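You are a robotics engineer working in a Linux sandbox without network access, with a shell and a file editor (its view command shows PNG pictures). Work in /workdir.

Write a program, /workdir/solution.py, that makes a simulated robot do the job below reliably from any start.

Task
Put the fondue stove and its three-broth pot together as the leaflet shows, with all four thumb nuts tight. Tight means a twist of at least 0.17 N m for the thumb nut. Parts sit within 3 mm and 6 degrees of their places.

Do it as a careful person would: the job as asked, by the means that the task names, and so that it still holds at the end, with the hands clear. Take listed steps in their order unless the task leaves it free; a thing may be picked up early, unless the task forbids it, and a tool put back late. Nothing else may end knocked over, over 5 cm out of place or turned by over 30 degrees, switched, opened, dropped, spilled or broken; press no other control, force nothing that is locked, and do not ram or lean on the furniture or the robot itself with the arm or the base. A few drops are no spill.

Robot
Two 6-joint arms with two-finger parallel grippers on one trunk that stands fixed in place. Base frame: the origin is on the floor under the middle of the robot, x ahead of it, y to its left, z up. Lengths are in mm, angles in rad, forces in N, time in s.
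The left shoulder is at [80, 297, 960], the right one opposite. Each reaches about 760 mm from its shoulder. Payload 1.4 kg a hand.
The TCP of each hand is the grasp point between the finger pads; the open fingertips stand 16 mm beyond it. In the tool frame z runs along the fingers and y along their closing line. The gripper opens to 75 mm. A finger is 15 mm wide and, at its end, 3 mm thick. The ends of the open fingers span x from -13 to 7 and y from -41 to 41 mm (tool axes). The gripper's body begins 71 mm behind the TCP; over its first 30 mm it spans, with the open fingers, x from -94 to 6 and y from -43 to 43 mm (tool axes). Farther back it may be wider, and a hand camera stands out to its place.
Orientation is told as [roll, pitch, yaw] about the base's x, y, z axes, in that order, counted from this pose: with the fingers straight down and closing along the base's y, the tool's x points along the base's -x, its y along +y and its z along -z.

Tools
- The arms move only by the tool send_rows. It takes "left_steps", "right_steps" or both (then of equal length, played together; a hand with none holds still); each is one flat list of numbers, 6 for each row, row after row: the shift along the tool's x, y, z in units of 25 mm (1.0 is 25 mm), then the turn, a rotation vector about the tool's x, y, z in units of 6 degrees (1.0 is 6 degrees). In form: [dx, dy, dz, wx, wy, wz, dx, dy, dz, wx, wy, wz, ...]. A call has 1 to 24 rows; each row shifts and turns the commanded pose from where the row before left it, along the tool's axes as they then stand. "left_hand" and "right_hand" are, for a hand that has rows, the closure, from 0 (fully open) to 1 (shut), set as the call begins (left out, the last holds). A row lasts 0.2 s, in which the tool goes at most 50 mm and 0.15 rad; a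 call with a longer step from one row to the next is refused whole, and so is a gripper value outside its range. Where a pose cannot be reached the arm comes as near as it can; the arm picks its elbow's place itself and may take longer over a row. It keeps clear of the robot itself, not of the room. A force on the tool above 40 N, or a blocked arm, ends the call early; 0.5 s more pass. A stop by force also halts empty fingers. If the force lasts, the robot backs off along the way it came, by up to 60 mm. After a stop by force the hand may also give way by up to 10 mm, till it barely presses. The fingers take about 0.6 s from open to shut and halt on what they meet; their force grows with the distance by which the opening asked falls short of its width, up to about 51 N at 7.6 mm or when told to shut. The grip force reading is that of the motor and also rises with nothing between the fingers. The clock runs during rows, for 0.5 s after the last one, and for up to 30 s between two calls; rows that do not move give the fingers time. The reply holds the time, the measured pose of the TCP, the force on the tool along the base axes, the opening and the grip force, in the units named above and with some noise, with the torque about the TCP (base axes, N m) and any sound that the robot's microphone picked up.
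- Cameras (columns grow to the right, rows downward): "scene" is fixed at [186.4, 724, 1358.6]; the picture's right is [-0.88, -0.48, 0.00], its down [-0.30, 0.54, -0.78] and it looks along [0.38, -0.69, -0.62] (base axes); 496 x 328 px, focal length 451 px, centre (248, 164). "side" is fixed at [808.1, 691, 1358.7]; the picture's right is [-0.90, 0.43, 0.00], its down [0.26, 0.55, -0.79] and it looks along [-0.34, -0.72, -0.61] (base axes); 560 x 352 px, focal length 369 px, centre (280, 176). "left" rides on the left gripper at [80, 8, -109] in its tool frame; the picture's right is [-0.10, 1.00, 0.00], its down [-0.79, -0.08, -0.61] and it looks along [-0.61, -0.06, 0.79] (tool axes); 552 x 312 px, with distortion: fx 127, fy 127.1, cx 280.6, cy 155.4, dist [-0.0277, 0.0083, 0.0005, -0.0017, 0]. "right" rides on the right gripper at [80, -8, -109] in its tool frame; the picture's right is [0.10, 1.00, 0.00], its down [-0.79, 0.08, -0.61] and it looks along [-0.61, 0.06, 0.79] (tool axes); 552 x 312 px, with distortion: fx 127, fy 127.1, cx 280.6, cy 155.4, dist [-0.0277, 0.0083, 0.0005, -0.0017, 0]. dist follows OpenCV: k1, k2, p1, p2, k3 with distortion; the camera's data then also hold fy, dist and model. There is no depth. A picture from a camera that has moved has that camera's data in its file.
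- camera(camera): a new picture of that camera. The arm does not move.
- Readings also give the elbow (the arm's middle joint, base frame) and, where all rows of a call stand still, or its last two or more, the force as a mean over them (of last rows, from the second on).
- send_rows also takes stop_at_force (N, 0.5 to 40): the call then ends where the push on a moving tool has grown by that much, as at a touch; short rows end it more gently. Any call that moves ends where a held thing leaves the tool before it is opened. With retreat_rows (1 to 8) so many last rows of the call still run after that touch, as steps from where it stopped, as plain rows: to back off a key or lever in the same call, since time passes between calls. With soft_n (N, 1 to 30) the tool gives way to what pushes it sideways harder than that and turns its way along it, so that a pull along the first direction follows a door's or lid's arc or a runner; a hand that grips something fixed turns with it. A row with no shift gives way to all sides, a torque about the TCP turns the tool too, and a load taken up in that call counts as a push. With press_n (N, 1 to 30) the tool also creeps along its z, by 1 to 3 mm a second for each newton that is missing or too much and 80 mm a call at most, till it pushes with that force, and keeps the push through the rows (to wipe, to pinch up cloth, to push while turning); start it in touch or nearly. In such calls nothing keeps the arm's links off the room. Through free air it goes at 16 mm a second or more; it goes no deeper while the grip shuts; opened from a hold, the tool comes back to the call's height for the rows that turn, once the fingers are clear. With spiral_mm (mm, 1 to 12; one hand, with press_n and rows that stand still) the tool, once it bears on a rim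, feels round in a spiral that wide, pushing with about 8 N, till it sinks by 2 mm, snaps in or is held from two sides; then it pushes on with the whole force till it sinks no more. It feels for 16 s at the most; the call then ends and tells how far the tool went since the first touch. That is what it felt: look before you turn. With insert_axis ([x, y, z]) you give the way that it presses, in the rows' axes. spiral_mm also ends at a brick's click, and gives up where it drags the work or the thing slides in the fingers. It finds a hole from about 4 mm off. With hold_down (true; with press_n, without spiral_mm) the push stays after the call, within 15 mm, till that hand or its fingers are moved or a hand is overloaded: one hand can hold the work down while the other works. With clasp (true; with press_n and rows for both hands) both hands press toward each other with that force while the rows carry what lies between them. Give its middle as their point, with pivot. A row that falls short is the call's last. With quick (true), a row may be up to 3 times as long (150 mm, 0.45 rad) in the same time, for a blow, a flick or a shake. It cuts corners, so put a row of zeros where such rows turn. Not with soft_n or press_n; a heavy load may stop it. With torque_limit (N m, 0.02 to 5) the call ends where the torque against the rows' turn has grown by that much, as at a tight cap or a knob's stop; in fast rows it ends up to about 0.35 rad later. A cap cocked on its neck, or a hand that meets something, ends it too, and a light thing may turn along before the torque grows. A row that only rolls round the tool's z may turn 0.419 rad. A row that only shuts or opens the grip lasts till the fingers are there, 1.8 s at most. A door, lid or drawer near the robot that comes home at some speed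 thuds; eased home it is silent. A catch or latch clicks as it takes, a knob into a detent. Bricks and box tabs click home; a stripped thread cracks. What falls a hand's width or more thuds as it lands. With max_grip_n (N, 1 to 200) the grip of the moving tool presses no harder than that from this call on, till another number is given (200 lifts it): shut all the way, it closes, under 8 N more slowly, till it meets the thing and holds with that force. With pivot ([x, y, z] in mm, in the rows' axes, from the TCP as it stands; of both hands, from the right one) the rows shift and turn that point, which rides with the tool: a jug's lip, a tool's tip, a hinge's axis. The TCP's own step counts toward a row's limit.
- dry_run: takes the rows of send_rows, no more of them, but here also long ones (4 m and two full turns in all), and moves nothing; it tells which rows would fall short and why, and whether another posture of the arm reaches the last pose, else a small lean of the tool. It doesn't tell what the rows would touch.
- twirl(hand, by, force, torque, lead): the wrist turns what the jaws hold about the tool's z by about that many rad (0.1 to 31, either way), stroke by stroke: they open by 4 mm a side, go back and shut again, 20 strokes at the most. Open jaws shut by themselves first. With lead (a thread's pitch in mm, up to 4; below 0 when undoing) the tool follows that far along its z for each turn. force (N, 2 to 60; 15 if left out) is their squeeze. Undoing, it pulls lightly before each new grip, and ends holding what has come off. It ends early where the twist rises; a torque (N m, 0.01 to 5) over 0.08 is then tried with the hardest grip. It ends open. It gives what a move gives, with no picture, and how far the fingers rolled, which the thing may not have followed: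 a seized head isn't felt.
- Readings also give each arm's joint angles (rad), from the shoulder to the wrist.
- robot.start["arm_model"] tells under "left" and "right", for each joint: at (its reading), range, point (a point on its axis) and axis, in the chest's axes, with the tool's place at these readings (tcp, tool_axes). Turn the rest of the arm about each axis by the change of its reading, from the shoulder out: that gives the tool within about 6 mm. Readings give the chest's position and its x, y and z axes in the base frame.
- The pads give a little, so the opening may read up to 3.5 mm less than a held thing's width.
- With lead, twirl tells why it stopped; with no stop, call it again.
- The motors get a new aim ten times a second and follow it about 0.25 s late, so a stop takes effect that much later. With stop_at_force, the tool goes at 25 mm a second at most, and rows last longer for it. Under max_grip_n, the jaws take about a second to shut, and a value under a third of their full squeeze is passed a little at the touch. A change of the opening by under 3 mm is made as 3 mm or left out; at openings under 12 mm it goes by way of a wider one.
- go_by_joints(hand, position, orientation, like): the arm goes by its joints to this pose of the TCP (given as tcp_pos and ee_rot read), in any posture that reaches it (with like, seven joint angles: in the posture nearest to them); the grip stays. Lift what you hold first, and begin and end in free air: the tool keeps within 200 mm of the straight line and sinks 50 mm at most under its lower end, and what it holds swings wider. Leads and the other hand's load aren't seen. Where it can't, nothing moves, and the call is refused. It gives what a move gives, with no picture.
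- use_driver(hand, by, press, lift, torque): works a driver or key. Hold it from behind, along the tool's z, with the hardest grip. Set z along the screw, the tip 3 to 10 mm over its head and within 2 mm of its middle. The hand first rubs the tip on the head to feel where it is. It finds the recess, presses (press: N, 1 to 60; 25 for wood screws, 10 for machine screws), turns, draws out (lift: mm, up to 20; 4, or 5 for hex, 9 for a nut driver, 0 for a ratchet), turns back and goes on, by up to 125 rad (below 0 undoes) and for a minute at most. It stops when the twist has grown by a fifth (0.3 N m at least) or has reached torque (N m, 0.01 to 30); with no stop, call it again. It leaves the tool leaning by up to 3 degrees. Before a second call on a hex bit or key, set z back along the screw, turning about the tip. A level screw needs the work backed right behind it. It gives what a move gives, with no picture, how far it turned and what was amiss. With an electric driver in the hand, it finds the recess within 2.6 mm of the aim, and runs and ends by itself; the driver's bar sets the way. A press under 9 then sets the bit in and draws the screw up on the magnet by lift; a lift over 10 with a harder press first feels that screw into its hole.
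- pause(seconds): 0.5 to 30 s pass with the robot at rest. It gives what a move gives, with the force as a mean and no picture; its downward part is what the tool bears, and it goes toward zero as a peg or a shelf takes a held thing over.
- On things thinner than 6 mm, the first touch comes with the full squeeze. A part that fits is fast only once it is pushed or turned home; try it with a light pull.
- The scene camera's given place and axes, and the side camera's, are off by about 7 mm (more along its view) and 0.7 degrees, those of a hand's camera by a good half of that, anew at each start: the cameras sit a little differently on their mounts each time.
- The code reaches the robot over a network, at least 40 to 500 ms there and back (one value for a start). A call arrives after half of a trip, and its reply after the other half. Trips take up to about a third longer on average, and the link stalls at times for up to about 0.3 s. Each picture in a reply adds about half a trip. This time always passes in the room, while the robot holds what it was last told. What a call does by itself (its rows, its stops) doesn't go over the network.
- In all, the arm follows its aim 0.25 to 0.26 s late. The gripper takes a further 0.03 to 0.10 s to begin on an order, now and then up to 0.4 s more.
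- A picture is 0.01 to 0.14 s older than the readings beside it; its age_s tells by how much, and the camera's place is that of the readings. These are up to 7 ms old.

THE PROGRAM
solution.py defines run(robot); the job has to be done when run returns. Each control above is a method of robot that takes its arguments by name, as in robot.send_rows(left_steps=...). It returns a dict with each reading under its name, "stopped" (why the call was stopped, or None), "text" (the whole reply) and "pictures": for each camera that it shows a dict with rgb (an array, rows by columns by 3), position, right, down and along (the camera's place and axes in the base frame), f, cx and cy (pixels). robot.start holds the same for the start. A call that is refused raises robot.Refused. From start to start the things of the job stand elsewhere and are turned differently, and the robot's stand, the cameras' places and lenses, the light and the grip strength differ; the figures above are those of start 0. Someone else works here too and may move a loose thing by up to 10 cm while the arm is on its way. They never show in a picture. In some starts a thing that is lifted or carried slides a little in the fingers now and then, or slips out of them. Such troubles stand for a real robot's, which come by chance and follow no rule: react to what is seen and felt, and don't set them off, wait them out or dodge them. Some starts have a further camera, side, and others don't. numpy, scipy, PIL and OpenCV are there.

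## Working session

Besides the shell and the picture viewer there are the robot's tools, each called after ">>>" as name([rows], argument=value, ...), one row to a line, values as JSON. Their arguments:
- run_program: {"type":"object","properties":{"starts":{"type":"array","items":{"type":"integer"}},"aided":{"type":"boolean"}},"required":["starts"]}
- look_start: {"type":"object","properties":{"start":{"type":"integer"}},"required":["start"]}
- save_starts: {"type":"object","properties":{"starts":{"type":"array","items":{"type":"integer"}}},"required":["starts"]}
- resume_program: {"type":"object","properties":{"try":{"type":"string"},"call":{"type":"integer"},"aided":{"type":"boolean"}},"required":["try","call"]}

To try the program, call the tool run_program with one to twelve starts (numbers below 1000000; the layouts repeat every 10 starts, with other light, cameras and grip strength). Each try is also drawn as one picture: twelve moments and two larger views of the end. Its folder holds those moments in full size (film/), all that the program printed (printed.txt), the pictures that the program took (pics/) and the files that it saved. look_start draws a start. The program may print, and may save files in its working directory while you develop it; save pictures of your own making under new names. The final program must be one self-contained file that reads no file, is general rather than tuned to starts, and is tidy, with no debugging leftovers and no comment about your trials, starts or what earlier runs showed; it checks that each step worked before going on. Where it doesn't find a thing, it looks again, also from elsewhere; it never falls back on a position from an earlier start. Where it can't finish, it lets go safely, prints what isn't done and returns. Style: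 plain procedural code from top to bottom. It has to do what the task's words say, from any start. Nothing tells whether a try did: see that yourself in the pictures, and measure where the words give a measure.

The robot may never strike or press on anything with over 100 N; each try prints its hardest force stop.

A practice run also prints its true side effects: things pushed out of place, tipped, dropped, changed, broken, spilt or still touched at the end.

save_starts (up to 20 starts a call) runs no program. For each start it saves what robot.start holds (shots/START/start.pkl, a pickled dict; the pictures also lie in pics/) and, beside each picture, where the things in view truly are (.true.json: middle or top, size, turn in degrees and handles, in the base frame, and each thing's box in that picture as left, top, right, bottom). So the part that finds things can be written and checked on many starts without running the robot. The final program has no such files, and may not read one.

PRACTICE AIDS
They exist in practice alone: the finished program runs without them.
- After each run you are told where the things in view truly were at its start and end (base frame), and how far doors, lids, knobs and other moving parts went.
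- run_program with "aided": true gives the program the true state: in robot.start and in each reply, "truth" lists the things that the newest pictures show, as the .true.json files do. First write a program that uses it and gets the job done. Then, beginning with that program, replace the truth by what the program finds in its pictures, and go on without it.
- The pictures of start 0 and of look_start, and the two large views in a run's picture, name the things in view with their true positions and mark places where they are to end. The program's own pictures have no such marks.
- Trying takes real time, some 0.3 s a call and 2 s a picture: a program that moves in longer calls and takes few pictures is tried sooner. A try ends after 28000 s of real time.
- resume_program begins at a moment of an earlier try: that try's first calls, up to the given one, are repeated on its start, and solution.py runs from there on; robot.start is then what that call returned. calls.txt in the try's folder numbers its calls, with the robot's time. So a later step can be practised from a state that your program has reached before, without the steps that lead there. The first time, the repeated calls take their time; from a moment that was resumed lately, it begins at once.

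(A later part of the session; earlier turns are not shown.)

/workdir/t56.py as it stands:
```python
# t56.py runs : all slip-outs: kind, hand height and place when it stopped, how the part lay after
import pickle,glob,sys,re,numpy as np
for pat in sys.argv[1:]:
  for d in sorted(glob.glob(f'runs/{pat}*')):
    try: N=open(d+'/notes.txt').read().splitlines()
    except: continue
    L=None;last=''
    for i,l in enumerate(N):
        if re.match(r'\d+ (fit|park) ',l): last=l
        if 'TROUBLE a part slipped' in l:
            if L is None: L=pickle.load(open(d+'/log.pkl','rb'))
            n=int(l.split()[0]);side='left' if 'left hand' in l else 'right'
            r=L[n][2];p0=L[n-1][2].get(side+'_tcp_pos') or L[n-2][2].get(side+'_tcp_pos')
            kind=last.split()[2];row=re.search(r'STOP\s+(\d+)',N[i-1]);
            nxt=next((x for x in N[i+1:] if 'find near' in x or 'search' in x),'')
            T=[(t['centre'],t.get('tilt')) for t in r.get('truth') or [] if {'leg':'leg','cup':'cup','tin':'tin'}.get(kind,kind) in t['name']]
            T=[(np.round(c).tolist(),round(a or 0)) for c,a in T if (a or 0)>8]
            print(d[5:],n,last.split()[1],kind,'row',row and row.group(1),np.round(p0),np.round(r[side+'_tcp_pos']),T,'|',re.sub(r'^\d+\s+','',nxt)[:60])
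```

>>> run_program(starts=[92,93,94,95,97,98,100,101,103,106,109,112], aided=true)

```text
start 92: the program ran to its end; ended at 2610 s after 1635 calls; force stops 1, the hardest at 40 N; side effects: none; picture: runs/024_start92/film.png
truly, at the start (base frame, mm): steel drip dish middle [714.0, 367.0, 750.0], turned -32.0 degrees; black burner cup middle [495.0, 14.0, 754.0], turned 86.0 degrees; blue fuel tin middle [414.0, -11.0, 759.0], turned 9.0 degrees; brass flame cover middle [481.0, 112.0, 749.0], turned -90.0 degrees; snuffer lid middle [443.0, 188.0, 751.0], turned 104.0 degrees; wooden leg middle [567.0, 223.0, 780.0], turned 97.0 degrees; wooden leg middle [418.0, 120.0, 780.0], turned -118.0 degrees; wooden leg middle [582.0, 383.0, 780.0], turned -51.0 degrees; wooden leg middle [534.0, 327.0, 780.0], turned 111.0 degrees; black support ring middle [699.0, 201.0, 745.0], turned -90.0 degrees; red enamel pot middle [755.0, -246.0, 785.0], turned -83.0 degrees; three-way divider middle [588.0, -380.0, 788.0], turned 109.0 degrees; splash guard middle [546.0, -207.0, 751.0], turned -100.0 degrees; thumb nut middle [495.0, 426.0, 746.0], turned -32.0 degrees; thumb nut middle [438.0, 300.0, 746.0], turned -87.0 degrees; thumb nut middle [499.0, 279.0, 746.0], turned -75.0 degrees
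truly, at the end (base frame, mm): steel drip dish middle [614.0, -12.0, 762.0], turned -103.0 degrees; black burner cup middle [614.0, -13.0, 770.0], turned 45.0 degrees; brass flame cover middle [614.0, -13.0, 793.0], turned -130.0 degrees; snuffer lid middle [613.0, -13.0, 810.0], turned 125.0 degrees; wooden leg middle [684.0, 52.0, 798.0], turned 33.0 degrees; wooden leg middle [680.0, -82.0, 798.0], turned -136.0 degrees; wooden leg middle [545.0, -76.0, 798.0], turned -131.0 degrees; wooden leg middle [550.0, 56.0, 798.0], turned 48.0 degrees; black support ring middle [615.0, -13.0, 843.0], turned -92.0 degrees; red enamel pot middle [614.0, -13.0, 885.0], turned -91.0 degrees; three-way divider middle [605.0, -26.0, 900.0], turned 147.0 degrees; splash guard middle [615.0, -13.0, 934.0], turned -110.0 degrees; thumb nut middle [551.0, 57.0, 854.0], turned -120.0 degrees; thumb nut middle [679.0, -82.0, 854.0], turned -146.0 degrees; thumb nut middle [684.0, 52.0, 854.0], turned -83.0 degrees; thumb nut middle [545.0, -77.0, 854.0], turned 138.0 degrees
Trouble with the nut: stopped in row 5 (left hand): the force on the tool passed its limit at 40 N (the readings are from after the stop); the commanded pose is now the measured one
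Trouble with the nut: the nut doesn't sit in its place
The stove is put together.
DEV calls 1636 pics 319 real 6059 cpu 288

start 93: the program ran to its end; ended at 2631 s after 1764 calls; force stops 0; side effects: none; picture: runs/024_start93/film.png
truly, at the start (base frame, mm): steel drip dish middle [734.0, 280.0, 750.0], turned 174.0 degrees; black burner cup middle [485.0, -135.0, 754.0], turned -72.0 degrees; blue fuel tin middle [479.0, -19.0, 759.0], turned 108.0 degrees; brass flame cover middle [474.0, 89.0, 749.0], turned 136.0 degrees; snuffer lid middle [426.0, 185.0, 751.0], turned -15.0 degrees; wooden leg middle [507.0, 279.0, 780.0], turned -25.0 degrees; wooden leg middle [556.0, 318.0, 780.0], turned 57.0 degrees; wooden leg middle [636.0, 224.0, 780.0], turned -152.0 degrees; wooden leg middle [547.0, 229.0, 780.0], turned 160.0 degrees; black support ring middle [685.0, 101.0, 745.0], turned -85.0 degrees; red enamel pot middle [714.0, -343.0, 785.0], turned -70.0 degrees; three-way divider middle [510.0, -443.0, 788.0], turned -1.0 degrees; splash guard middle [509.0, -286.0, 751.0], turned -86.0 degrees; thumb nut middle [463.0, 325.0, 746.0], turned 8.0 degrees; thumb nut middle [526.0, 165.0, 746.0], turned 173.0 degrees; thumb nut middle [555.0, 83.0, 746.0], turned -26.0 degrees
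truly, at the end (base frame, mm): steel drip dish middle [614.0, -104.0, 762.0], turned -156.0 degrees; black burner cup middle [615.0, -104.0, 770.0], turned -63.0 degrees; blue fuel tin middle [615.0, -103.0, 779.0], turned 132.0 degrees; brass flame cover middle [615.0, -104.0, 793.0], turned 117.0 degrees; snuffer lid middle [615.0, -104.0, 810.0], turned -55.0 degrees; wooden leg middle [682.0, -39.0, 798.0], turned -98.0 degrees; wooden leg middle [549.0, -37.0, 798.0], turned -8.0 degrees; wooden leg middle [546.0, -170.0, 798.0], turned -152.0 degrees; wooden leg middle [682.0, -172.0, 798.0], turned 129.0 degrees; black support ring middle [614.0, -105.0, 843.0], turned -91.0 degrees; red enamel pot middle [615.0, -105.0, 885.0], turned -91.0 degrees; three-way divider middle [606.0, -92.0, 900.0], turned 29.0 degrees; splash guard middle [616.0, -104.0, 934.0], turned -147.0 degrees; thumb nut middle [683.0, -38.0, 854.0], turned -59.0 degrees; thumb nut middle [549.0, -37.0, 854.0], turned -42.0 degrees; thumb nut middle [547.0, -171.0, 854.0], turned -67.0 degrees
The stove is put together.
DEV calls 1765 pics 331 real 6258 cpu 299

start 94: the program ran to its end; ended at 2991 s after 1639 calls; force stops 0; side effects: none; picture: runs/024_start94/film.png
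truly, at the start (base frame, mm): steel drip dish middle [709.0, 278.0, 750.0], turned -140.0 degrees; black burner cup middle [446.0, -154.0, 754.0], turned 151.0 degrees; blue fuel tin middle [418.0, -66.0, 759.0], turned -93.0 degrees; brass flame cover middle [417.0, 43.0, 749.0], turned 143.0 degrees; snuffer lid middle [507.0, 316.0, 751.0], turned -3.0 degrees; wooden leg middle [509.0, 64.0, 780.0], turned 66.0 degrees; wooden leg middle [518.0, 115.0, 780.0], turned -93.0 degrees; wooden leg middle [403.0, 246.0, 780.0], turned -168.0 degrees; wooden leg middle [447.0, 313.0, 780.0], turned -31.0 degrees; black support ring middle [678.0, 98.0, 745.0], turned -81.0 degrees; red enamel pot middle [666.0, -356.0, 785.0], turned 96.0 degrees; three-way divider middle [468.0, -453.0, 788.0], turned 88.0 degrees; splash guard middle [497.0, -296.0, 751.0], turned -89.0 degrees; thumb nut middle [400.0, 332.0, 746.0], turned 149.0 degrees; thumb nut middle [384.0, 149.0, 746.0], turned -81.0 degrees; thumb nut middle [531.0, 165.0, 746.0], turned -5.0 degrees
truly, at the end (base frame, mm): steel drip dish middle [570.0, -121.0, 762.0], turned -155.0 degrees; black burner cup middle [571.0, -121.0, 770.0], turned -154.0 degrees; blue fuel tin middle [571.0, -121.0, 779.0], turned -66.0 degrees; brass flame cover middle [571.0, -121.0, 793.0], turned 114.0 degrees; snuffer lid middle [571.0, -121.0, 810.0], turned -99.0 degrees; wooden leg middle [635.0, -52.0, 798.0], turned 37.0 degrees; wooden leg middle [638.0, -186.0, 798.0], turned -110.0 degrees; wooden leg middle [501.0, -55.0, 798.0], turned 123.0 degrees; wooden leg middle [505.0, -189.0, 798.0], turned -112.0 degrees; black support ring middle [570.0, -121.0, 843.0], turned -89.0 degrees; red enamel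 pot middle [571.0, -120.0, 885.0], turned 93.0 degrees; three-way divider middle [565.0, -134.0, 900.0], turned 153.0 degrees; splash guard middle [571.0, -120.0, 934.0], turned -127.0 degrees; thumb nut middle [502.0, -55.0, 854.0], turned 26.0 degrees; thumb nut middle [505.0, -189.0, 854.0], turned 174.0 degrees; thumb nut middle [636.0, -52.0, 854.0], turned -38.0 degrees
Trouble with the leg: the base has moved
Trouble with the nut: the nut doesn't sit in its place
The stove is put together.
DEV calls 1640 pics 347 real 6197 cpu 292

start 95: the program ran to its end; ended at 3351 s after 1272 calls; force stops 0; side effects: none; picture: runs/024_start95/film.png
truly, at the start (base frame, mm): steel drip dish middle [635.0, 243.0, 750.0], turned -175.0 degrees; black burner cup middle [442.0, -219.0, 754.0], turned 155.0 degrees; blue fuel tin middle [501.0, 93.0, 759.0], turned 24.0 degrees; brass flame cover middle [504.0, 9.0, 749.0], turned -103.0 degrees; snuffer lid middle [416.0, 78.0, 751.0], turned -92.0 degrees; wooden leg middle [421.0, 154.0, 780.0], turned -40.0 degrees; wooden leg middle [511.0, 230.0, 780.0], turned -72.0 degrees; wooden leg middle [381.0, 212.0, 780.0], turned -160.0 degrees; wooden leg middle [597.0, 160.0, 780.0], turned 16.0 degrees; black support ring middle [662.0, 46.0, 745.0], turned -90.0 degrees; red enamel pot middle [682.0, -437.0, 785.0], turned 92.0 degrees; three-way divider middle [494.0, -532.0, 788.0], turned -87.0 degrees; splash guard middle [507.0, -364.0, 751.0], turned 4.0 degrees; thumb nut middle [430.0, 223.0, 746.0], turned -164.0 degrees; thumb nut middle [368.0, -152.0, 746.0], turned -163.0 degrees; thumb nut middle [363.0, 2.0, 746.0], turned 66.0 degrees
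truly, at the end (base frame, mm): steel drip dish middle [572.0, -169.0, 762.0], turned 131.0 degrees; black burner cup middle [571.0, -169.0, 770.0], turned -174.0 degrees; blue fuel tin middle [572.0, -169.0, 779.0], turned -55.0 degrees; brass flame cover middle [572.0, -168.0, 793.0], turned -153.0 degrees; snuffer lid middle [573.0, -168.0, 810.0], turned -112.0 degrees; wooden leg middle [638.0, -102.0, 798.0], turned -55.0 degrees; wooden leg middle [504.0, -105.0, 798.0], turned -156.0 degrees; wooden leg middle [640.0, -235.0, 798.0], turned 160.0 degrees; wooden leg middle [507.0, -238.0, 798.0], turned 19.0 degrees; black support ring middle [572.0, -170.0, 843.0], turned -89.0 degrees; red enamel pot middle [682.0, -437.0, 785.0], turned 92.0 degrees; three-way divider middle [494.0, -532.0, 788.0], turned -87.0 degrees; splash guard middle [507.0, -364.0, 751.0], turned 4.0 degrees; thumb nut middle [504.0, -104.0, 854.0], turned 110.0 degrees; thumb nut middle [576.0, -210.0, 778.0], turned 122.0 degrees; thumb nut middle [638.0, -101.0, 854.0], turned 50.0 degrees
Trouble with the nut: the nut doesn't sit in its place
Trouble with the nut: a part slipped out of the right hand
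Trouble with the nut: no nut is to be seen
Trouble with the nut: no nut is to be seen
Trouble with the nut: no nut is to be seen
Trouble with the nut: no nut is to be seen
Not done: nut, pot, divider, guard
DEV calls 1273 pics 298 real 6249 cpu 1266

start 97: the program ran to its end; ended at 2730 s after 1417 calls; force stops 0; side effects: none; picture: runs/024_start97/film.png
truly, at the start (base frame, mm): steel drip dish middle [742.0, 328.0, 750.0], turned 112.0 degrees; black burner cup middle [441.0, -103.0, 754.0], turned -94.0 degrees; blue fuel tin middle [531.0, 147.0, 759.0], turned 105.0 degrees; brass flame cover middle [438.0, 32.0, 749.0], turned 7.0 degrees; snuffer lid middle [417.0, 135.0, 751.0], turned -75.0 degrees; wooden leg middle [553.0, 372.0, 780.0], turned 166.0 degrees; wooden leg middle [529.0, 253.0, 780.0], turned -50.0 degrees; wooden leg middle [462.0, 295.0, 780.0], turned -140.0 degrees; wooden leg middle [406.0, 338.0, 780.0], turned 118.0 degrees; black support ring middle [683.0, 143.0, 745.0], turned -96.0 degrees; red enamel pot middle [717.0, -310.0, 785.0], turned -91.0 degrees; three-way divider middle [463.0, -397.0, 788.0], turned -88.0 degrees; splash guard middle [459.0, -232.0, 751.0], turned -85.0 degrees; thumb nut middle [492.0, 366.0, 746.0], turned -151.0 degrees; thumb nut middle [429.0, 232.0, 746.0], turned 4.0 degrees; thumb nut middle [593.0, 327.0, 746.0], turned 103.0 degrees
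truly, at the end (base frame, mm): steel drip dish middle [580.0, -34.0, 762.0], turned 76.0 degrees; black burner cup middle [580.0, -34.0, 770.0], turned -29.0 degrees; blue fuel tin middle [580.0, -35.0, 779.0], turned 97.0 degrees; brass flame cover middle [581.0, -35.0, 793.0], turned 25.0 degrees; snuffer lid middle [582.0, -34.0, 810.0], turned -89.0 degrees; wooden leg middle [521.0, -107.0, 798.0], turned 66.0 degrees; wooden leg middle [654.0, -94.0, 798.0], turned -91.0 degrees; wooden leg middle [640.0, 40.0, 798.0], turned 145.0 degrees; wooden leg middle [507.0, 26.0, 798.0], turned 13.0 degrees; black support ring middle [581.0, -33.0, 843.0], turned -85.0 degrees; red enamel pot middle [580.0, -33.0, 885.0], turned -86.0 degrees; three-way divider middle [571.0, -20.0, 900.0], turned 32.0 degrees; splash guard middle [580.0, -32.0, 934.0], turned -164.0 degrees; thumb nut middle [507.0, 27.0, 854.0], turned 154.0 degrees; thumb nut middle [654.0, -93.0, 854.0], turned -36.0 degrees; thumb nut middle [521.0, -107.0, 854.0], turned 51.0 degrees
Trouble with the leg: the leg doesn't sit in its place
Trouble with the leg: the leg was not where it had been
Trouble with the nut: the fingers don't get round the nut
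Trouble with the nut: the nut was not where it had been
Trouble with the nut: the fingers don't get round the nut
The stove is put together.
DEV calls 1418 pics 291 real 6390 cpu 268

start 98: the program ran to its end; ended at 2222 s after 1451 calls; force stops 0; side effects: none; picture: runs/024_start98/film.png
truly, at the start (base frame, mm): steel drip dish middle [787.0, 295.0, 750.0], turned 12.0 degrees; black burner cup middle [428.0, -116.0, 754.0], turned 69.0 degrees; blue fuel tin middle [437.0, -22.0, 759.0], turned 110.0 degrees; brass flame cover middle [431.0, 62.0, 749.0], turned -90.0 degrees; snuffer lid middle [483.0, 282.0, 751.0], turned -47.0 degrees; wooden leg middle [555.0, 271.0, 780.0], turned -43.0 degrees; wooden leg middle [416.0, 304.0, 780.0], turned -163.0 degrees; wooden leg middle [664.0, 292.0, 780.0], turned -82.0 degrees; wooden leg middle [417.0, 189.0, 780.0], turned 123.0 degrees; black support ring middle [708.0, 136.0, 745.0], turned 178.0 degrees; red enamel pot middle [705.0, -261.0, 785.0], turned -89.0 degrees; three-way divider middle [500.0, -401.0, 788.0], turned -62.0 degrees; splash guard middle [471.0, -245.0, 751.0], turned -90.0 degrees; thumb nut middle [512.0, 109.0, 746.0], turned -42.0 degrees; thumb nut middle [606.0, 299.0, 746.0], turned 69.0 degrees; thumb nut middle [411.0, 122.0, 746.0], turned 95.0 degrees
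truly, at the end (base frame, mm): steel drip dish middle [562.0, -43.0, 762.0], turned -5.0 degrees; black burner cup middle [563.0, -43.0, 770.0], turned 79.0 degrees; blue fuel tin middle [564.0, -42.0, 779.0], turned 120.0 degrees; brass flame cover middle [564.0, -42.0, 793.0], turned -131.0 degrees; snuffer lid middle [564.0, -42.0, 810.0], turned -54.0 degrees; wooden leg middle [497.0, 26.0, 798.0], turned -107.0 degrees; wooden leg middle [496.0, -109.0, 798.0], turned 117.0 degrees; wooden leg middle [630.0, -110.0, 798.0], turned -32.0 degrees; wooden leg middle [631.0, 24.0, 798.0], turned 72.0 degrees; black support ring middle [563.0, -43.0, 843.0], turned 179.0 degrees; red enamel pot middle [562.0, -43.0, 885.0], turned -92.0 degrees; three-way divider middle [555.0, -30.0, 900.0], turned 30.0 degrees; splash guard middle [562.0, -44.0, 934.0], turned -140.0 degrees; thumb nut middle [497.0, 25.0, 854.0], turned -83.0 degrees; thumb nut middle [631.0, 24.0, 854.0], turned 33.0 degrees; thumb nut middle [629.0, -110.0, 854.0], turned 60.0 degrees
The stove is put together.
DEV calls 1452 pics 283 real 5474 cpu 230

start 100: the program ran to its end; ended at 2401 s after 1303 calls; force stops 0; side effects: none; picture: runs/024_start100/film.png
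truly, at the start (base frame, mm): steel drip dish middle [661.0, 322.0, 750.0], turned 44.0 degrees; black burner cup middle [381.0, -110.0, 754.0], turned -90.0 degrees; blue fuel tin middle [309.0, -24.0, 759.0], turned 147.0 degrees; brass flame cover middle [391.0, 14.0, 749.0], turned -92.0 degrees; snuffer lid middle [375.0, 148.0, 751.0], turned -119.0 degrees; wooden leg middle [473.0, 276.0, 780.0], turned 106.0 degrees; wooden leg middle [423.0, 356.0, 780.0], turned -14.0 degrees; wooden leg middle [390.0, -49.0, 780.0], turned -88.0 degrees; wooden leg middle [362.0, 268.0, 780.0], turned 123.0 degrees; black support ring middle [637.0, 149.0, 745.0], turned 84.0 degrees; red enamel pot middle [590.0, -267.0, 785.0], turned -89.0 degrees; three-way divider middle [410.0, -416.0, 788.0], turned -95.0 degrees; splash guard middle [407.0, -236.0, 751.0], turned -97.0 degrees; thumb nut middle [424.0, 223.0, 746.0], turned -33.0 degrees; thumb nut middle [450.0, 79.0, 746.0], turned -178.0 degrees; thumb nut middle [490.0, 128.0, 746.0], turned 77.0 degrees
truly, at the end (base frame, mm): steel drip dish middle [551.0, -49.0, 762.0], turned -45.0 degrees; black burner cup middle [550.0, -49.0, 770.0], turned -160.0 degrees; blue fuel tin middle [550.0, -49.0, 779.0], turned 119.0 degrees; brass flame cover middle [549.0, -49.0, 793.0], turned -32.0 degrees; snuffer lid middle [549.0, -49.0, 810.0], turned -142.0 degrees; wooden leg middle [484.0, 18.0, 798.0], turned 26.0 degrees; wooden leg middle [484.0, -116.0, 798.0], turned -115.0 degrees; wooden leg middle [617.0, 18.0, 798.0], turned -30.0 degrees; wooden leg middle [617.0, -117.0, 798.0], turned 42.0 degrees; black support ring middle [550.0, -49.0, 843.0], turned 90.0 degrees; red enamel pot middle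 [550.0, -48.0, 885.0], turned -90.0 degrees; three-way divider middle [542.0, -35.0, 900.0], turned 30.0 degrees; splash guard middle [550.0, -48.0, 934.0], turned -149.0 degrees; thumb nut middle [483.0, -116.0, 854.0], turned -127.0 degrees; thumb nut middle [618.0, 18.0, 854.0], turned 174.0 degrees; thumb nut middle [484.0, 18.0, 854.0], turned 14.0 degrees
Trouble with the nut: the fingers don't get round a nut
The stove is put together.
DEV calls 1304 pics 247 real 5713 cpu 196

start 101: the program ran to its end; ended at 2880 s after 1696 calls; force stops 0; side effects: none; picture: runs/024_start101/film.png
truly, at the start (base frame, mm): steel drip dish middle [706.0, 379.0, 750.0], turned -95.0 degrees; black burner cup middle [435.0, -58.0, 754.0], turned -85.0 degrees; blue fuel tin middle [414.0, 35.0, 759.0], turned -111.0 degrees; brass flame cover middle [425.0, 131.0, 749.0], turned -98.0 degrees; snuffer lid middle [535.0, 259.0, 751.0], turned 82.0 degrees; wooden leg middle [459.0, 360.0, 780.0], turned -118.0 degrees; wooden leg middle [506.0, 407.0, 780.0], turned 105.0 degrees; wooden leg middle [516.0, 141.0, 780.0], turned -1.0 degrees; wooden leg middle [475.0, 202.0, 780.0], turned -37.0 degrees; black support ring middle [686.0, 198.0, 745.0], turned -79.0 degrees; red enamel pot middle [641.0, -247.0, 785.0], turned -90.0 degrees; three-way divider middle [398.0, -353.0, 788.0], turned 18.0 degrees; splash guard middle [449.0, -195.0, 751.0], turned -94.0 degrees; thumb nut middle [390.0, 435.0, 746.0], turned -101.0 degrees; thumb nut middle [506.0, 353.0, 746.0], turned 13.0 degrees; thumb nut middle [577.0, 326.0, 746.0], turned 120.0 degrees
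truly, at the end (base frame, mm): steel drip dish middle [558.0, -8.0, 762.0], turned -144.0 degrees; black burner cup middle [558.0, -8.0, 770.0], turned -66.0 degrees; blue fuel tin middle [558.0, -7.0, 779.0], turned -129.0 degrees; brass flame cover middle [558.0, -8.0, 793.0], turned -151.0 degrees; snuffer lid middle [558.0, -8.0, 810.0], turned 60.0 degrees; wooden leg middle [492.0, 59.0, 798.0], turned -97.0 degrees; wooden leg middle [491.0, -75.0, 798.0], turned 29.0 degrees; wooden leg middle [625.0, -75.0, 798.0], turned 1.0 degrees; wooden leg middle [625.0, 59.0, 798.0], turned -77.0 degrees; black support ring middle [559.0, -9.0, 843.0], turned -90.0 degrees; red enamel pot middle [558.0, -9.0, 885.0], turned -87.0 degrees; three-way divider middle [550.0, -23.0, 900.0], turned 151.0 degrees; splash guard middle [559.0, -8.0, 934.0], turned -144.0 degrees; thumb nut middle [625.0, -75.0, 854.0], turned -162.0 degrees; thumb nut middle [491.0, -75.0, 854.0], turned 60.0 degrees; thumb nut middle [491.0, 59.0, 854.0], turned 56.0 degrees
Trouble with the dish: a part slipped out of the left hand
Trouble with the snuffer: the snuffer doesn't sit in its place
Trouble with the ring: a part slipped out of the left hand
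Trouble with the nut: a part slipped out of the left hand
Trouble with the nut: the nut doesn't sit in its place
Trouble with the nut: a part slipped out of the right hand
Trouble with the nut: the nut doesn't sit in its place
Trouble with the nut: the nut doesn't sit in its place
Trouble with the divider: the divider has slid far in the fingers
The stove is put together.
DEV calls 1697 pics 386 real 6173 cpu 388

start 103: the program ran to its end; ended at 2532 s after 1600 calls; force stops 0; side effects: none; picture: runs/024_start103/film.png
truly, at the start (base frame, mm): steel drip dish middle [734.0, 280.0, 750.0], turned 174.0 degrees; black burner cup middle [485.0, -135.0, 754.0], turned -72.0 degrees; blue fuel tin middle [479.0, -19.0, 759.0], turned 108.0 degrees; brass flame cover middle [474.0, 89.0, 749.0], turned 136.0 degrees; snuffer lid middle [426.0, 185.0, 751.0], turned -15.0 degrees; wooden leg middle [507.0, 279.0, 780.0], turned -25.0 degrees; wooden leg middle [556.0, 318.0, 780.0], turned 57.0 degrees; wooden leg middle [636.0, 224.0, 780.0], turned -152.0 degrees; wooden leg middle [547.0, 229.0, 780.0], turned 160.0 degrees; black support ring middle [685.0, 101.0, 745.0], turned -85.0 degrees; red enamel pot middle [714.0, -343.0, 785.0], turned -70.0 degrees; three-way divider middle [510.0, -443.0, 788.0], turned -1.0 degrees; splash guard middle [509.0, -286.0, 751.0], turned -86.0 degrees; thumb nut middle [463.0, 325.0, 746.0], turned 8.0 degrees; thumb nut middle [526.0, 165.0, 746.0], turned 173.0 degrees; thumb nut middle [555.0, 83.0, 746.0], turned -26.0 degrees
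truly, at the end (base frame, mm): steel drip dish middle [613.0, -103.0, 762.0], turned -157.0 degrees; black burner cup middle [614.0, -103.0, 770.0], turned -38.0 degrees; blue fuel tin middle [614.0, -102.0, 779.0], turned 138.0 degrees; brass flame cover middle [614.0, -103.0, 793.0], turned 118.0 degrees; snuffer lid middle [613.0, -103.0, 810.0], turned -35.0 degrees; wooden leg middle [680.0, -35.0, 798.0], turned -98.0 degrees; wooden leg middle [545.0, -36.0, 798.0], turned -15.0 degrees; wooden leg middle [548.0, -171.0, 798.0], turned -175.0 degrees; wooden leg middle [681.0, -169.0, 798.0], turned 138.0 degrees; black support ring middle [613.0, -103.0, 843.0], turned -89.0 degrees; red enamel pot middle [613.0, -102.0, 885.0], turned -89.0 degrees; three-way divider middle [606.0, -88.0, 900.0], turned 31.0 degrees; splash guard middle [613.0, -102.0, 934.0], turned -146.0 degrees; thumb nut middle [680.0, -34.0, 854.0], turned -59.0 degrees; thumb nut middle [682.0, -168.0, 854.0], turned 128.0 degrees; thumb nut middle [546.0, -36.0, 854.0], turned -45.0 degrees
The stove is put together.
DEV calls 1601 pics 311 real 6031 cpu 287

start 106: the program ran to its end; ended at 2288 s after 1375 calls; force stops 0; side effects: none; picture: runs/024_start106/film.png
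truly, at the start (base frame, mm): steel drip dish middle [577.0, 315.0, 750.0], turned 117.0 degrees; black burner cup middle [347.0, -124.0, 754.0], turned -80.0 degrees; blue fuel tin middle [325.0, -11.0, 759.0], turned -124.0 degrees; brass flame cover middle [423.0, 300.0, 749.0], turned 11.0 degrees; snuffer lid middle [309.0, 161.0, 751.0], turned -79.0 degrees; wooden leg middle [372.0, 201.0, 780.0], turned 23.0 degrees; wooden leg middle [429.0, 228.0, 780.0], turned -112.0 degrees; wooden leg middle [376.0, 83.0, 780.0], turned 104.0 degrees; wooden leg middle [373.0, 147.0, 780.0], turned 142.0 degrees; black support ring middle [598.0, 145.0, 745.0], turned -88.0 degrees; red enamel pot middle [583.0, -242.0, 785.0], turned -3.0 degrees; three-way divider middle [305.0, -435.0, 788.0], turned 104.0 degrees; splash guard middle [362.0, -246.0, 751.0], turned -90.0 degrees; thumb nut middle [303.0, 356.0, 746.0], turned -45.0 degrees; thumb nut middle [388.0, 367.0, 746.0], turned 45.0 degrees; thumb nut middle [455.0, 178.0, 746.0], turned 86.0 degrees
truly, at the end (base frame, mm): steel drip dish middle [502.0, -50.0, 762.0], turned 49.0 degrees; black burner cup middle [501.0, -50.0, 770.0], turned -119.0 degrees; blue fuel tin middle [501.0, -50.0, 779.0], turned 156.0 degrees; brass flame cover middle [502.0, -50.0, 793.0], turned -18.0 degrees; snuffer lid middle [503.0, -49.0, 810.0], turned -71.0 degrees; wooden leg middle [434.0, -117.0, 798.0], turned 51.0 degrees; wooden leg middle [435.0, 17.0, 798.0], turned 176.0 degrees; wooden leg middle [569.0, 17.0, 798.0], turned 52.0 degrees; wooden leg middle [568.0, -118.0, 798.0], turned 49.0 degrees; black support ring middle [501.0, -51.0, 843.0], turned -91.0 degrees; red enamel pot middle [501.0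, -49.0, 885.0], turned 87.0 degrees; three-way divider middle [517.0, -51.0, 900.0], turned -90.0 degrees; splash guard middle [501.0, -49.0, 934.0], turned 8.0 degrees; thumb nut middle [435.0, 17.0, 854.0], turned -172.0 degrees; thumb nut middle [568.0, -118.0, 854.0], turned -81.0 degrees; thumb nut middle [569.0, 16.0, 854.0], turned 107.0 degrees
Trouble with the nut: the nut doesn't sit in its place
The stove is put together.
DEV calls 1376 pics 320 real 5575 cpu 269

start 109: the program ran to its end; ended at 3347 s after 1322 calls; force stops 0; side effects: none; picture: runs/024_start109/film.png
truly, at the start (base frame, mm): steel drip dish middle [515.0, 261.0, 750.0], turned -164.0 degrees; black burner cup middle [307.0, -159.0, 754.0], turned -10.0 degrees; blue fuel tin middle [342.0, -75.0, 759.0], turned -82.0 degrees; brass flame cover middle [293.0, 15.0, 749.0], turned 154.0 degrees; snuffer lid middle [338.0, 107.0, 751.0], turned -111.0 degrees; wooden leg middle [345.0, 232.0, 780.0], turned -97.0 degrees; wooden leg middle [656.0, 265.0, 780.0], turned -107.0 degrees; wooden leg middle [678.0, 219.0, 780.0], turned -113.0 degrees; wooden leg middle [280.0, 321.0, 780.0], turned 148.0 degrees; black support ring middle [536.0, 98.0, 745.0], turned -97.0 degrees; red enamel pot middle [612.0, -405.0, 785.0], turned -85.0 degrees; three-way divider middle [355.0, -451.0, 788.0], turned -107.0 degrees; splash guard middle [337.0, -289.0, 751.0], turned -88.0 degrees; thumb nut middle [403.0, 133.0, 746.0], turned -153.0 degrees; thumb nut middle [338.0, 299.0, 746.0], turned 158.0 degrees; thumb nut middle [400.0, 41.0, 746.0], turned 27.0 degrees
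truly, at the end (base frame, mm): steel drip dish middle [454.0, 35.0, 762.0], turned 143.0 degrees; black burner cup middle [453.0, 36.0, 770.0], turned -132.0 degrees; blue fuel tin middle [453.0, 36.0, 779.0], turned 142.0 degrees; brass flame cover middle [454.0, 36.0, 793.0], turned 36.0 degrees; snuffer lid middle [454.0, 36.0, 810.0], turned -148.0 degrees; wooden leg middle [541.0, 75.0, 798.0], turned -157.0 degrees; wooden leg middle [414.0, 120.0, 798.0], turned -106.0 degrees; wooden leg middle [369.0, -6.0, 798.0], turned -178.0 degrees; wooden leg middle [495.0, -51.0, 798.0], turned 92.0 degrees; black support ring middle [453.0, 34.0, 843.0], turned -110.0 degrees; red enamel pot middle [612.0, -405.0, 785.0], turned -85.0 degrees; three-way divider middle [355.0, -451.0, 788.0], turned -107.0 degrees; splash guard middle [337.0, -289.0, 751.0], turned -88.0 degrees; thumb nut middle [160.0, -141.0, 58.0], turned 176.0 degrees; thumb nut middle [414.0, 120.0, 854.0], turned 67.0 degrees; thumb nut middle [494.0, -52.0, 854.0], turned -39.0 degrees
Trouble with the nut: a part slipped out of the right hand
Trouble with the nut: the grip on the nut is not right
Trouble with the nut: the nut doesn't sit in its place
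Trouble with the nut: the base has moved
Trouble with the nut: a part slipped out of the left hand
Trouble with the nut: the nut was not where it had been
Trouble with the nut: no nut is to be seen
Trouble with the nut: no nut is to be seen
Trouble with the nut: no nut is to be seen
Trouble with the nut: no nut is to be seen
Not done: nut, pot, divider, guard
DEV calls 1323 pics 335 real 6873 cpu 1169

start 112: the program ran to its end; ended at 813 s after 414 calls; force stops 0; side effects: none; picture: runs/024_start112/film.png
truly, at the start (base frame, mm): steel drip dish middle [714.0, 367.0, 750.0], turned -32.0 degrees; black burner cup middle [495.0, 14.0, 754.0], turned 86.0 degrees; blue fuel tin middle [414.0, -11.0, 759.0], turned 9.0 degrees; brass flame cover middle [481.0, 112.0, 749.0], turned -90.0 degrees; snuffer lid middle [443.0, 187.0, 751.0], turned 104.0 degrees; wooden leg middle [567.0, 223.0, 780.0], turned 97.0 degrees; wooden leg middle [418.0, 120.0, 780.0], turned -118.0 degrees; wooden leg middle [582.0, 383.0, 780.0], turned -51.0 degrees; wooden leg middle [534.0, 327.0, 780.0], turned 111.0 degrees; black support ring middle [699.0, 201.0, 745.0], turned -90.0 degrees; red enamel pot middle [755.0, -246.0, 785.0], turned -83.0 degrees; three-way divider middle [588.0, -380.0, 788.0], turned 109.0 degrees; splash guard middle [546.0, -207.0, 751.0], turned -100.0 degrees; thumb nut middle [495.0, 426.0, 746.0], turned -32.0 degrees; thumb nut middle [438.0, 300.0, 746.0], turned -87.0 degrees; thumb nut middle [499.0, 279.0, 746.0], turned -75.0 degrees
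truly, at the end (base frame, mm): steel drip dish middle [621.0, -12.0, 762.0], turned -102.0 degrees; black burner cup middle [620.0, -12.0, 770.0], turned 45.0 degrees; blue fuel tin middle [620.0, -12.0, 779.0], turned -9.0 degrees; brass flame cover middle [620.0, -12.0, 793.0], turned -132.0 degrees; snuffer lid middle [619.0, -12.0, 810.0], turned 126.0 degrees; wooden leg middle [762.0, 107.0, 750.0], turned 95.0 degrees; wooden leg middle [687.0, -79.0, 798.0], turned -133.0 degrees; wooden leg middle [554.0, 56.0, 798.0], turned -87.0 degrees; wooden leg middle [688.0, 55.0, 798.0], turned 135.0 degrees; black support ring middle [699.0, 201.0, 745.0], turned -90.0 degrees; red enamel pot middle [755.0, -246.0, 785.0], turned -83.0 degrees; three-way divider middle [588.0, -380.0, 788.0], turned 109.0 degrees; splash guard middle [546.0, -207.0, 751.0], turned -100.0 degrees; thumb nut middle [495.0, 426.0, 746.0], turned -32.0 degrees; thumb nut middle [438.0, 300.0, 746.0], turned -87.0 degrees; thumb nut middle [499.0, 279.0, 746.0], turned -75.0 degrees
Trouble with the leg: a part slipped out of the left hand
Trouble with the leg: no grip takes the leg to its place
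Trouble with the leg: no grip takes the leg to its place
Trouble with the leg: no grip takes the leg to its place
Trouble with the leg: no grip takes the leg to its place
Trouble with the leg: no grip takes the leg to its place
Trouble with the leg: no grip takes the leg to its place
Trouble with the leg: no grip takes the leg to its place
Trouble with the leg: no grip takes the leg to its place
Trouble with the leg: no grip takes the leg to its place
Trouble with the leg: no grip takes the leg to its place
Trouble with the leg: no grip takes the leg to its place
Trouble with the leg: no grip takes the leg to its place
Trouble with the leg: no grip takes the leg to its place
Trouble with the leg: no grip takes the leg to its place
Not done: leg, ring, nut, nut, nut, nut, pot, divider, guard
DEV calls 415 pics 111 real 2207 cpu 924
```

```bash
cd /workdir; export OMP_NUM_THREADS=1 OPENBLAS_NUM_THREADS=1; python t67.py 024 2>&1 | tail -9; grep -c "true up" runs/024*/notes.txt | tr '\n' ' '; grep -h "true up" runs/024*/notes.txt | awk '{print $4}' | sort | uniq -c; python t56.py 024 | cut -c1-200
```

```text
98 dis -1.1,-0.6 (0.6,0.1) cup -0.1,-0.6 (0.4,-0.5) tin 0.9,0.4 (-0.4,0.2) cov 0.9,0.4 (-0.5,-1.0) snu 0.9,0.4 (0.4,0.2) rin -0.1,-0.6 (0.3,-0.5) pot -1.1,-0.6 (-0.0,-0.8) gua -1.1,-1.6 (-3.0,-2.3)
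dish     11 true  -0.3±0.6  -0.0±0.6 | belief-true   1.0±1.0   0.1±0.8 | end-true   0.3±0.6  -0.0±0.4 | >3: 0 >2.5: 0
cup      11 true  -0.5±0.5   0.1±0.8 | belief-true   0.8±0.6  -0.1±0.8 | end-true  -0.1±0.6  -0.3±0.8 | >3: 0 >2.5: 0
tin      11 true  -0.1±0.8   0.1±1.0 | belief-true   0.5±1.1  -0.5±1.1 | end-true  -0.7±0.9  -0.1±1.9 | >3: 0 >2.5: 0
cover    11 true  -0.3±0.6   0.1±1.0 | belief-true  -0.1±1.1  -0.9±1.3 | end-true   0.2±0.4  -0.4±1.1 | >3: 0 >2.5: 0
snuffer  11 true   0.2±1.1  -0.1±1.0 | belief-true   0.3±1.0  -0.1±0.6 | end-true  -0.1±0.5  -0.3±0.8 | >3: 0 >2.5: 0
ring     11 true   0.0±0.5  -0.6±0.6 | belief-true   0.2±0.7   0.6±0.7 | end-true   0.2±0.4   0.4±0.5 | >3: 0 >2.5: 0
pot      9 true  -0.3±0.7   0.2±0.7 | belief-true  -0.0±0.8  -0.4±1.0 | end-true   0.0±0.7  -0.2±0.9 | >3: 0 >2.5: 0
guard    9 true   0.0±0.9   0.2±0.8 | belief-true  -1.7±0.8  -0.6±0.8 | end-true  -0.4±0.4   0.1±0.5 | >3: 0 >2.5: 0
runs/024_start100/notes.txt:0 runs/024_start101/notes.txt:0 runs/024_start103/notes.txt:1 runs/024_start106/notes.txt:3 runs/024_start109/notes.txt:3 runs/024_start112/notes.txt:1 runs/024_start92/notes.txt:1 runs/024_start93/notes.txt:3 runs/024_start94/notes.txt:4 runs/024_start95/notes.txt:0 runs/024_start97/notes.txt:1 runs/024_start98/notes.txt:1      11 cover
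      7 pot
024_start101 57 fit dish row None [679. 421. 774.] [680. 421. 809.] [] | find near dish 0.50 [-2.7 6.7] lean 0
024_start101 446 fit ring row None [549.  58. 896.] [557.  54. 905.] [] | find near ring 0.70 [-6.7 2.9] lean 0
024_start101 504 fit ring row None [568. 330. 801.] [459. 280. 798.] [] | find near nut 0.79 [-30.7 -17.3] lean 0
024_start101 827 fit nut row None [387.  93. 790.] [400.  82. 895.] [([408.0, 77.0, 746.0], 180), ([401.0, 10.0, 753.0], 90)] | find near nut 0.70 [6.7 -9.3] lean 0
024_start109 477 fit nut row None [401. 135. 794.] [428. 115. 902.] [([406.0, 206.0, 753.0], 86)] | find near nut 0.50 [-21.3 100.] lean 0
024_start109 969 fit nut row None [417.  -6. 919.] [432. 155. 936.] [([160.0, -141.0, 58.0], 90)] | find near nut 0.21 [0. 0.] lean 4
024_start112 288 fit leg row None [566. 221. 846.] [676.  69. 952.] [([762.0, 107.0, 750.0], 90)] | find near leg 0.42 [84. 37.3] lean 90
024_start95 728 park nut row None [ 633. -240.  912.] [ 545. -200.  908.] [([576.0, -211.0, 778.0], 173)] | find near nut 0.19 [0. 0.] lean 33
```

```bash
cd /workdir; cat nt.sh; n=$(grep -n "slipped out" runs/024_start95/notes.txt | head -1 | cut -d: -f1); sed -n "$((n-14)),$((n+10))p" runs/024_start95/notes.txt | cut -c1-200; echo; n=$(grep -n "slipped out" runs/024_start109/notes.txt | head -1 | cut -d: -f1); sed -n "$((n-8)),$((n+75))p" runs/024_start109/notes.txt | grep -v regain | cut -c1-190
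```

```text
# nt.sh run from to [extra grep -v pattern]: compact notes
grep -v "hover\| at \| width\| shut\|regain\|stroke\|  seen\|lifted\|over \|above\|felt\|lower\|centred\|torque grew\|it sank${4:+\|$4}" runs/$1*/notes.txt | awk -v a=${2:-0} -v b=${3:-99999} '$1>=a && $1<=b' | sed 's/; the commanded pose is now the measured one//; s/stopped in row//; s/np.float64//g; s/\. / /g; s/\.\]/]/g' | awk '$2=="peck"{n++; next} $2=="down"{printf "[%d pecks] ", n; n=0; next} {print}' | cut -c1-125
707   sunk nut 0.97/22 [-0.8 -0.8 -7.7 -0.8 1.4 -0.6]
708  probe nut 0.90/25 [0.1 0.3 -7.1 -0.7 1.3 -0.4]
712  left nut 0.94/46 [-1.6 -0.6 -3.7 0. -0.3 -0.4] base 1.00/34 [563.1 -177. 0.7]
714  left nut 0.90/28 [-1.1 -1.1 -4.2 -0.1 -0.1 -0.4] base 0.97/122 [562.4 -176.4 0.6]
716  left nut 0.90/31 [-0.5 -0.4 -4.7 0. -0.5 -0.4] base 0.96/50 [562.6 -175.2 0.4]
716 TROUBLE the nut doesn't sit in its place 
716 park nut [376.1 -150. 752.5] right cost 3.5 tilt 65 
718  hover nut 0.96/34 [0.6 0.4 -0.]
722  hover nut 0.96/23 [-0.3 0.1 0.]
723  at [0.7 0.6 0.4 0. -0.1 -0.1]
724  width 24.0 50.1
725  shut nut 0.96/11 [-0.4 0.4 -0. -0.1 0.3 0.1]
727  lifted nut 0.96/24 [-1. 0.5 0. -0.1 -0.3 0.1] 24.0 [0.1, 0.7, -2.5]
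728 STOP stopped in row 7 (right hand): the held thing left the tool; the commanded pose is now the measured one
728 TROUBLE a part slipped out of the right hand 
736    finds nut 0.16 [ 438. -123.  746.] 0; 0.19 [ 438. -123.  752.] 90; 0.11 [ 635. -239.  860.] 0; 0.00 [  0.   0. 746.] 0;
736   find near nut 0.19 [0. 0.] lean 33
736    TRUE ([576.0, -211.0, 778.0], 173) believed [537. -207. 893.] 33 False 0.96
742    finds nut 0.26 [698. 332. 746.] 0; 0.26 [415. 205. 752.] 90; 0.12 [ 626. -234.  860.] 0;
742   search [('nut', np.float64(0.26), [537.0, -207.0, 893.0])]
748    finds nut 0.26 [698. 332. 746.] 0; 0.24 [699. 331. 752.] 90; 0.13 [ 628. -235.  860.] 0;
748   search [('nut', np.float64(0.26), [537.0, -207.0, 893.0])]
754    finds nut 0.22 [702. 335. 746.] 0; 0.23 [422. 208. 752.] 90; 0.12 [ 628. -234.  860.] 0;
754   search [('nut', np.float64(0.23), [537.0, -206.0, 893.0])]
760    finds nut 0.22 [701. 333. 746.] 0; 0.22 [699. 332. 752.] 90; 0.12 [ 628. -234.  860.] 0;

466 fit nut [570.5 -37.8 853.9] right cost 1.7 tilt 45 
469  hover nut 0.90/41 [0. 0.3 -0.]
471  hover nut 0.94/36 [0.5 0.5 0.]
472  at [-0. 0.4 -0.8 -0.1 0.2 -0.]
473  width 23.7 53.7
474  shut nut 0.71/28 [0.3 0.3 0.5 0.3 0.2 0.1]
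476  lifted nut 0.60/28 [0. 0.3 0.1 0.2 0.1 0.1] 23.7 [-0.1, 0.9, -2.5]
477 STOP stopped in row 5 (right hand): the held thing left the tool; the commanded pose is now the measured one
477 TROUBLE a part slipped out of the right hand 
485    finds nut 0.50 [415. 211. 746.] 0; 0.48 [412. 204. 752.] 90; 0.11 [570. -34. 860.] 0; 0.00 [  0.   0. 746.] 0;
485   find near nut 0.50 [-21.3 100.] lean 0
485    TRUE ([406.0, 206.0, 753.0], 90) believed [417. 210. 747.] 0 True 0.59
485 fit nut [571.8 -37.7 853.9] right cost 1.7 tilt 45 
487  hover nut 0.95/44 [-0. 1.6 -0.]
489  hover nut 0.92/33 [0.1 0. -0.]
493  at [-2.5 -0.8 -1.6 0. -0.2 0.]
494  width 23.2 54.6
495  shut nut 0.83/27 [1.2 0. 2.1 0.1 0. 0.2]
497  lifted nut 0.59/28 [1. -0. 1.3 0. -0. 0.2] 23.2 [-0.2, 0.0, -2.4]
499  over nut 0.75/25 base 0.87/54 [-0.6 1.1 29.6 0.4 -0.2 -0.]
504   above nut 0.77/25 [0.9 0.3 10.3 0.1 -0.2 0.]
513   sunk nut 0.77/25 [1.6 1.6 -2.4 -0.2 0.2 -0.]
514  probe nut 0.75/23 [2.6 1.7 -0.9 -0.2 0.1 0.3]
515 STOP stopped in row 2 (right hand): it sank and bears again, or is held from two sides; the commanded pose is now the measured one
515   felt nut 0.75/23 [1.8 1.4 -4.1 -0.4 0.8 0.3]
516  spiral nut 0.74/23 [1.6 0.8 -4.8 -0.5 0.9 0.2] base 0.81/62 [506.5 -104.2 -1.2]
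521  left nut 0.93/43 [0.3 0.2 0.4 0.1 -0.3 0.1] base 0.92/43 [507.1 -106. -1.3]
521 tighten right span 80 tilt 45 cost 7.4
523   seen 0.0 nut 0.89/37 [67.1 67. 114.4] base 0.63/49 [504.8 -102.8 -0.8]
528   stroke 79 24.0 31.8 0.07 [-2.4, -3.6, -0.1]
532   stroke 79 23.8 27.0 0.06 [-1.6, -0.2, 6.9]
534   seen 0.4 nut 0.77/29 [67.1 67. 114.1] base 0.77/37 [505.3 -103.5 -0.5]
537   stroke 79 24.1 31.6 0.06 [-2.7, -2.8, 0.4]
541   stroke 79 23.9 32.2 0.07 [-5.5, -3.2, 3.6]
543   seen 0.9 nut 0.68/30 [67.1 67. 113.4] base 0.77/39 [505.3 -103.6 -0.5]
546   stroke 79 23.8 25.1 0.04 [-2.0, -3.8, -1.2]
550   stroke 80 24.0 32.0 0.06 [-3.5, -3.1, 2.0]
552   seen 1.3 nut 0.79/29 [67.1 67. 113.1] base 0.74/37 [504.8 -103.3 -0.5]
555   stroke 79 23.8 26.6 0.07 [-4.5, -3.3, 1.3]
559   stroke 80 23.9 31.0 0.03 [-4.1, -2.7, 1.5]
561   seen 1.8 nut 0.81/29 [67.1 66.9 112.6] base 0.77/35 [504.8 -103.3 -0.5]
564   stroke 79 24.2 32.4 0.07 [-5.5, -4.2, 1.5]
568   stroke 79 23.7 26.5 0.08 [-2.2, -3.7, -0.6]
570   seen 2.2 nut 0.72/29 [67.1 66.9 112.2] base 0.85/36 [504.2 -102.6 -0.4]
573   stroke 80 24.0 27.1 0.07 [-3.9, -3.0, 2.8]
577   stroke 79 24.1 32.4 0.05 [-1.8, -3.6, -0.2]
579   seen 2.6 nut 0.85/31 [67.1 66.9 111.7] base 0.70/34 [504.3 -102.7 -0.4]
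582   stroke 79 23.5 26.3 0.09 [-4.0, -2.1, 3.4]
586   stroke 79 24.1 32.4 0.06 [1.8, 1.6, 2.0]
588   seen 3.1 nut 0.77/30 [67.1 66.9 111.2] base 0.77/36 [503.6 -102.5 -0.3]
591   stroke 79 23.7 26.0 0.07 [-1.5, -3.0, -1.3]
595   stroke 80 23.6 26.3 0.05 [-2.4, -2.9, 0.7]
597   seen 3.5 nut 0.81/32 [67.1 66.9 111.] base 0.74/34 [504. -102.6 -0.2]
600   stroke 79 24.0 32.5 0.07 [-3.7, -2.8, 2.3]
604   stroke 79 23.6 26.5 0.05 [-4.8, -3.9, 0.5]
606   seen 4.0 nut 0.86/33 [67.1 66.9 110.6] base 0.71/35 [503.7 -102.6 -0.2]
609   stroke 79 23.8 27.3 0.05 [-2.0, -3.0, 0.2]
613   stroke 79 24.0 32.4 0.07 [-4.7, -3.2, 1.6]
615   seen 4.4 nut 0.86/32 [67.1 66.9 110.3] base 0.75/36 [503.4 -102.4 -0.2]
618   stroke 79 23.5 25.4 0.05 [-1.6, -2.3, -0.6]
622   stroke 80 23.9 31.3 0.09 [-3.9, -3.3, 2.5]
624   seen 4.8 nut 0.87/31 [67.1 66.9 109.9] base 0.70/35 [503.5 -102.8 -0.1]
627   stroke 79 23.9 26.6 0.06 [-2.9, -2.4, 1.5]
631   stroke 79 23.5 26.2 0.11 [-2.4, -2.3, -1.8]
633   seen 5.3 nut 0.87/32 [67.1 66.9 109.4] base 0.80/35 [503. -102.1 -0.1]
636   stroke 79 23.9 32.1 0.08 [-3.3, -3.2, -0.5]
640   stroke 79 23.6 54.2 0.05 [-3.1, -3.0, 0.3]
642   seen 5.7 nut 0.86/31 [67.1 66.9 108.9] base 0.75/36 [502.8 -102. 0.]
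645   stroke 79 23.2 54.0 0.07 [0.0, -2.2, -0.8]
649 STOP stopped in row 9 (right hand): the torque grew by the amount asked; the commanded pose is now the measured one
649   stroke 30 23.8 54.0 -0.23 [-3.8, -0.7, -1.5]
651   seen 6.0 nut 0.78/21 [67.1 66.9 108.3] base 0.80/67 [504. -102. -0.1]
655 STOP stopped in row 3 (right hand): the torque grew by the amount asked; the commanded pose is now the measured one
655   stroke 1 23.8 54.4 -0.08 [-4.5, -1.2, -2.8]
657   seen 6.0 nut 0.69/21 [67.1 66.9 107.6] base 0.84/55 [503.8 -102.1 0.1]
661 STOP stopped in row 3 (right hand): the torque grew by the amount asked; the commanded pose is now the measured one
661   stroke 1 23.8 53.7 -0.15 [-4.7, -1.4, -1.8]
665   seen 6.0 nut 0.87/34 [67.2 66.9 108.7] base 0.92/42 [503.4 -101.3 0.1]
665  tight 6.03 nut 0.87/34 [67.2 66.9 108.7]
665 fit nut [570.6 -168.1 854.] right cost 1.6 tilt 40 
```

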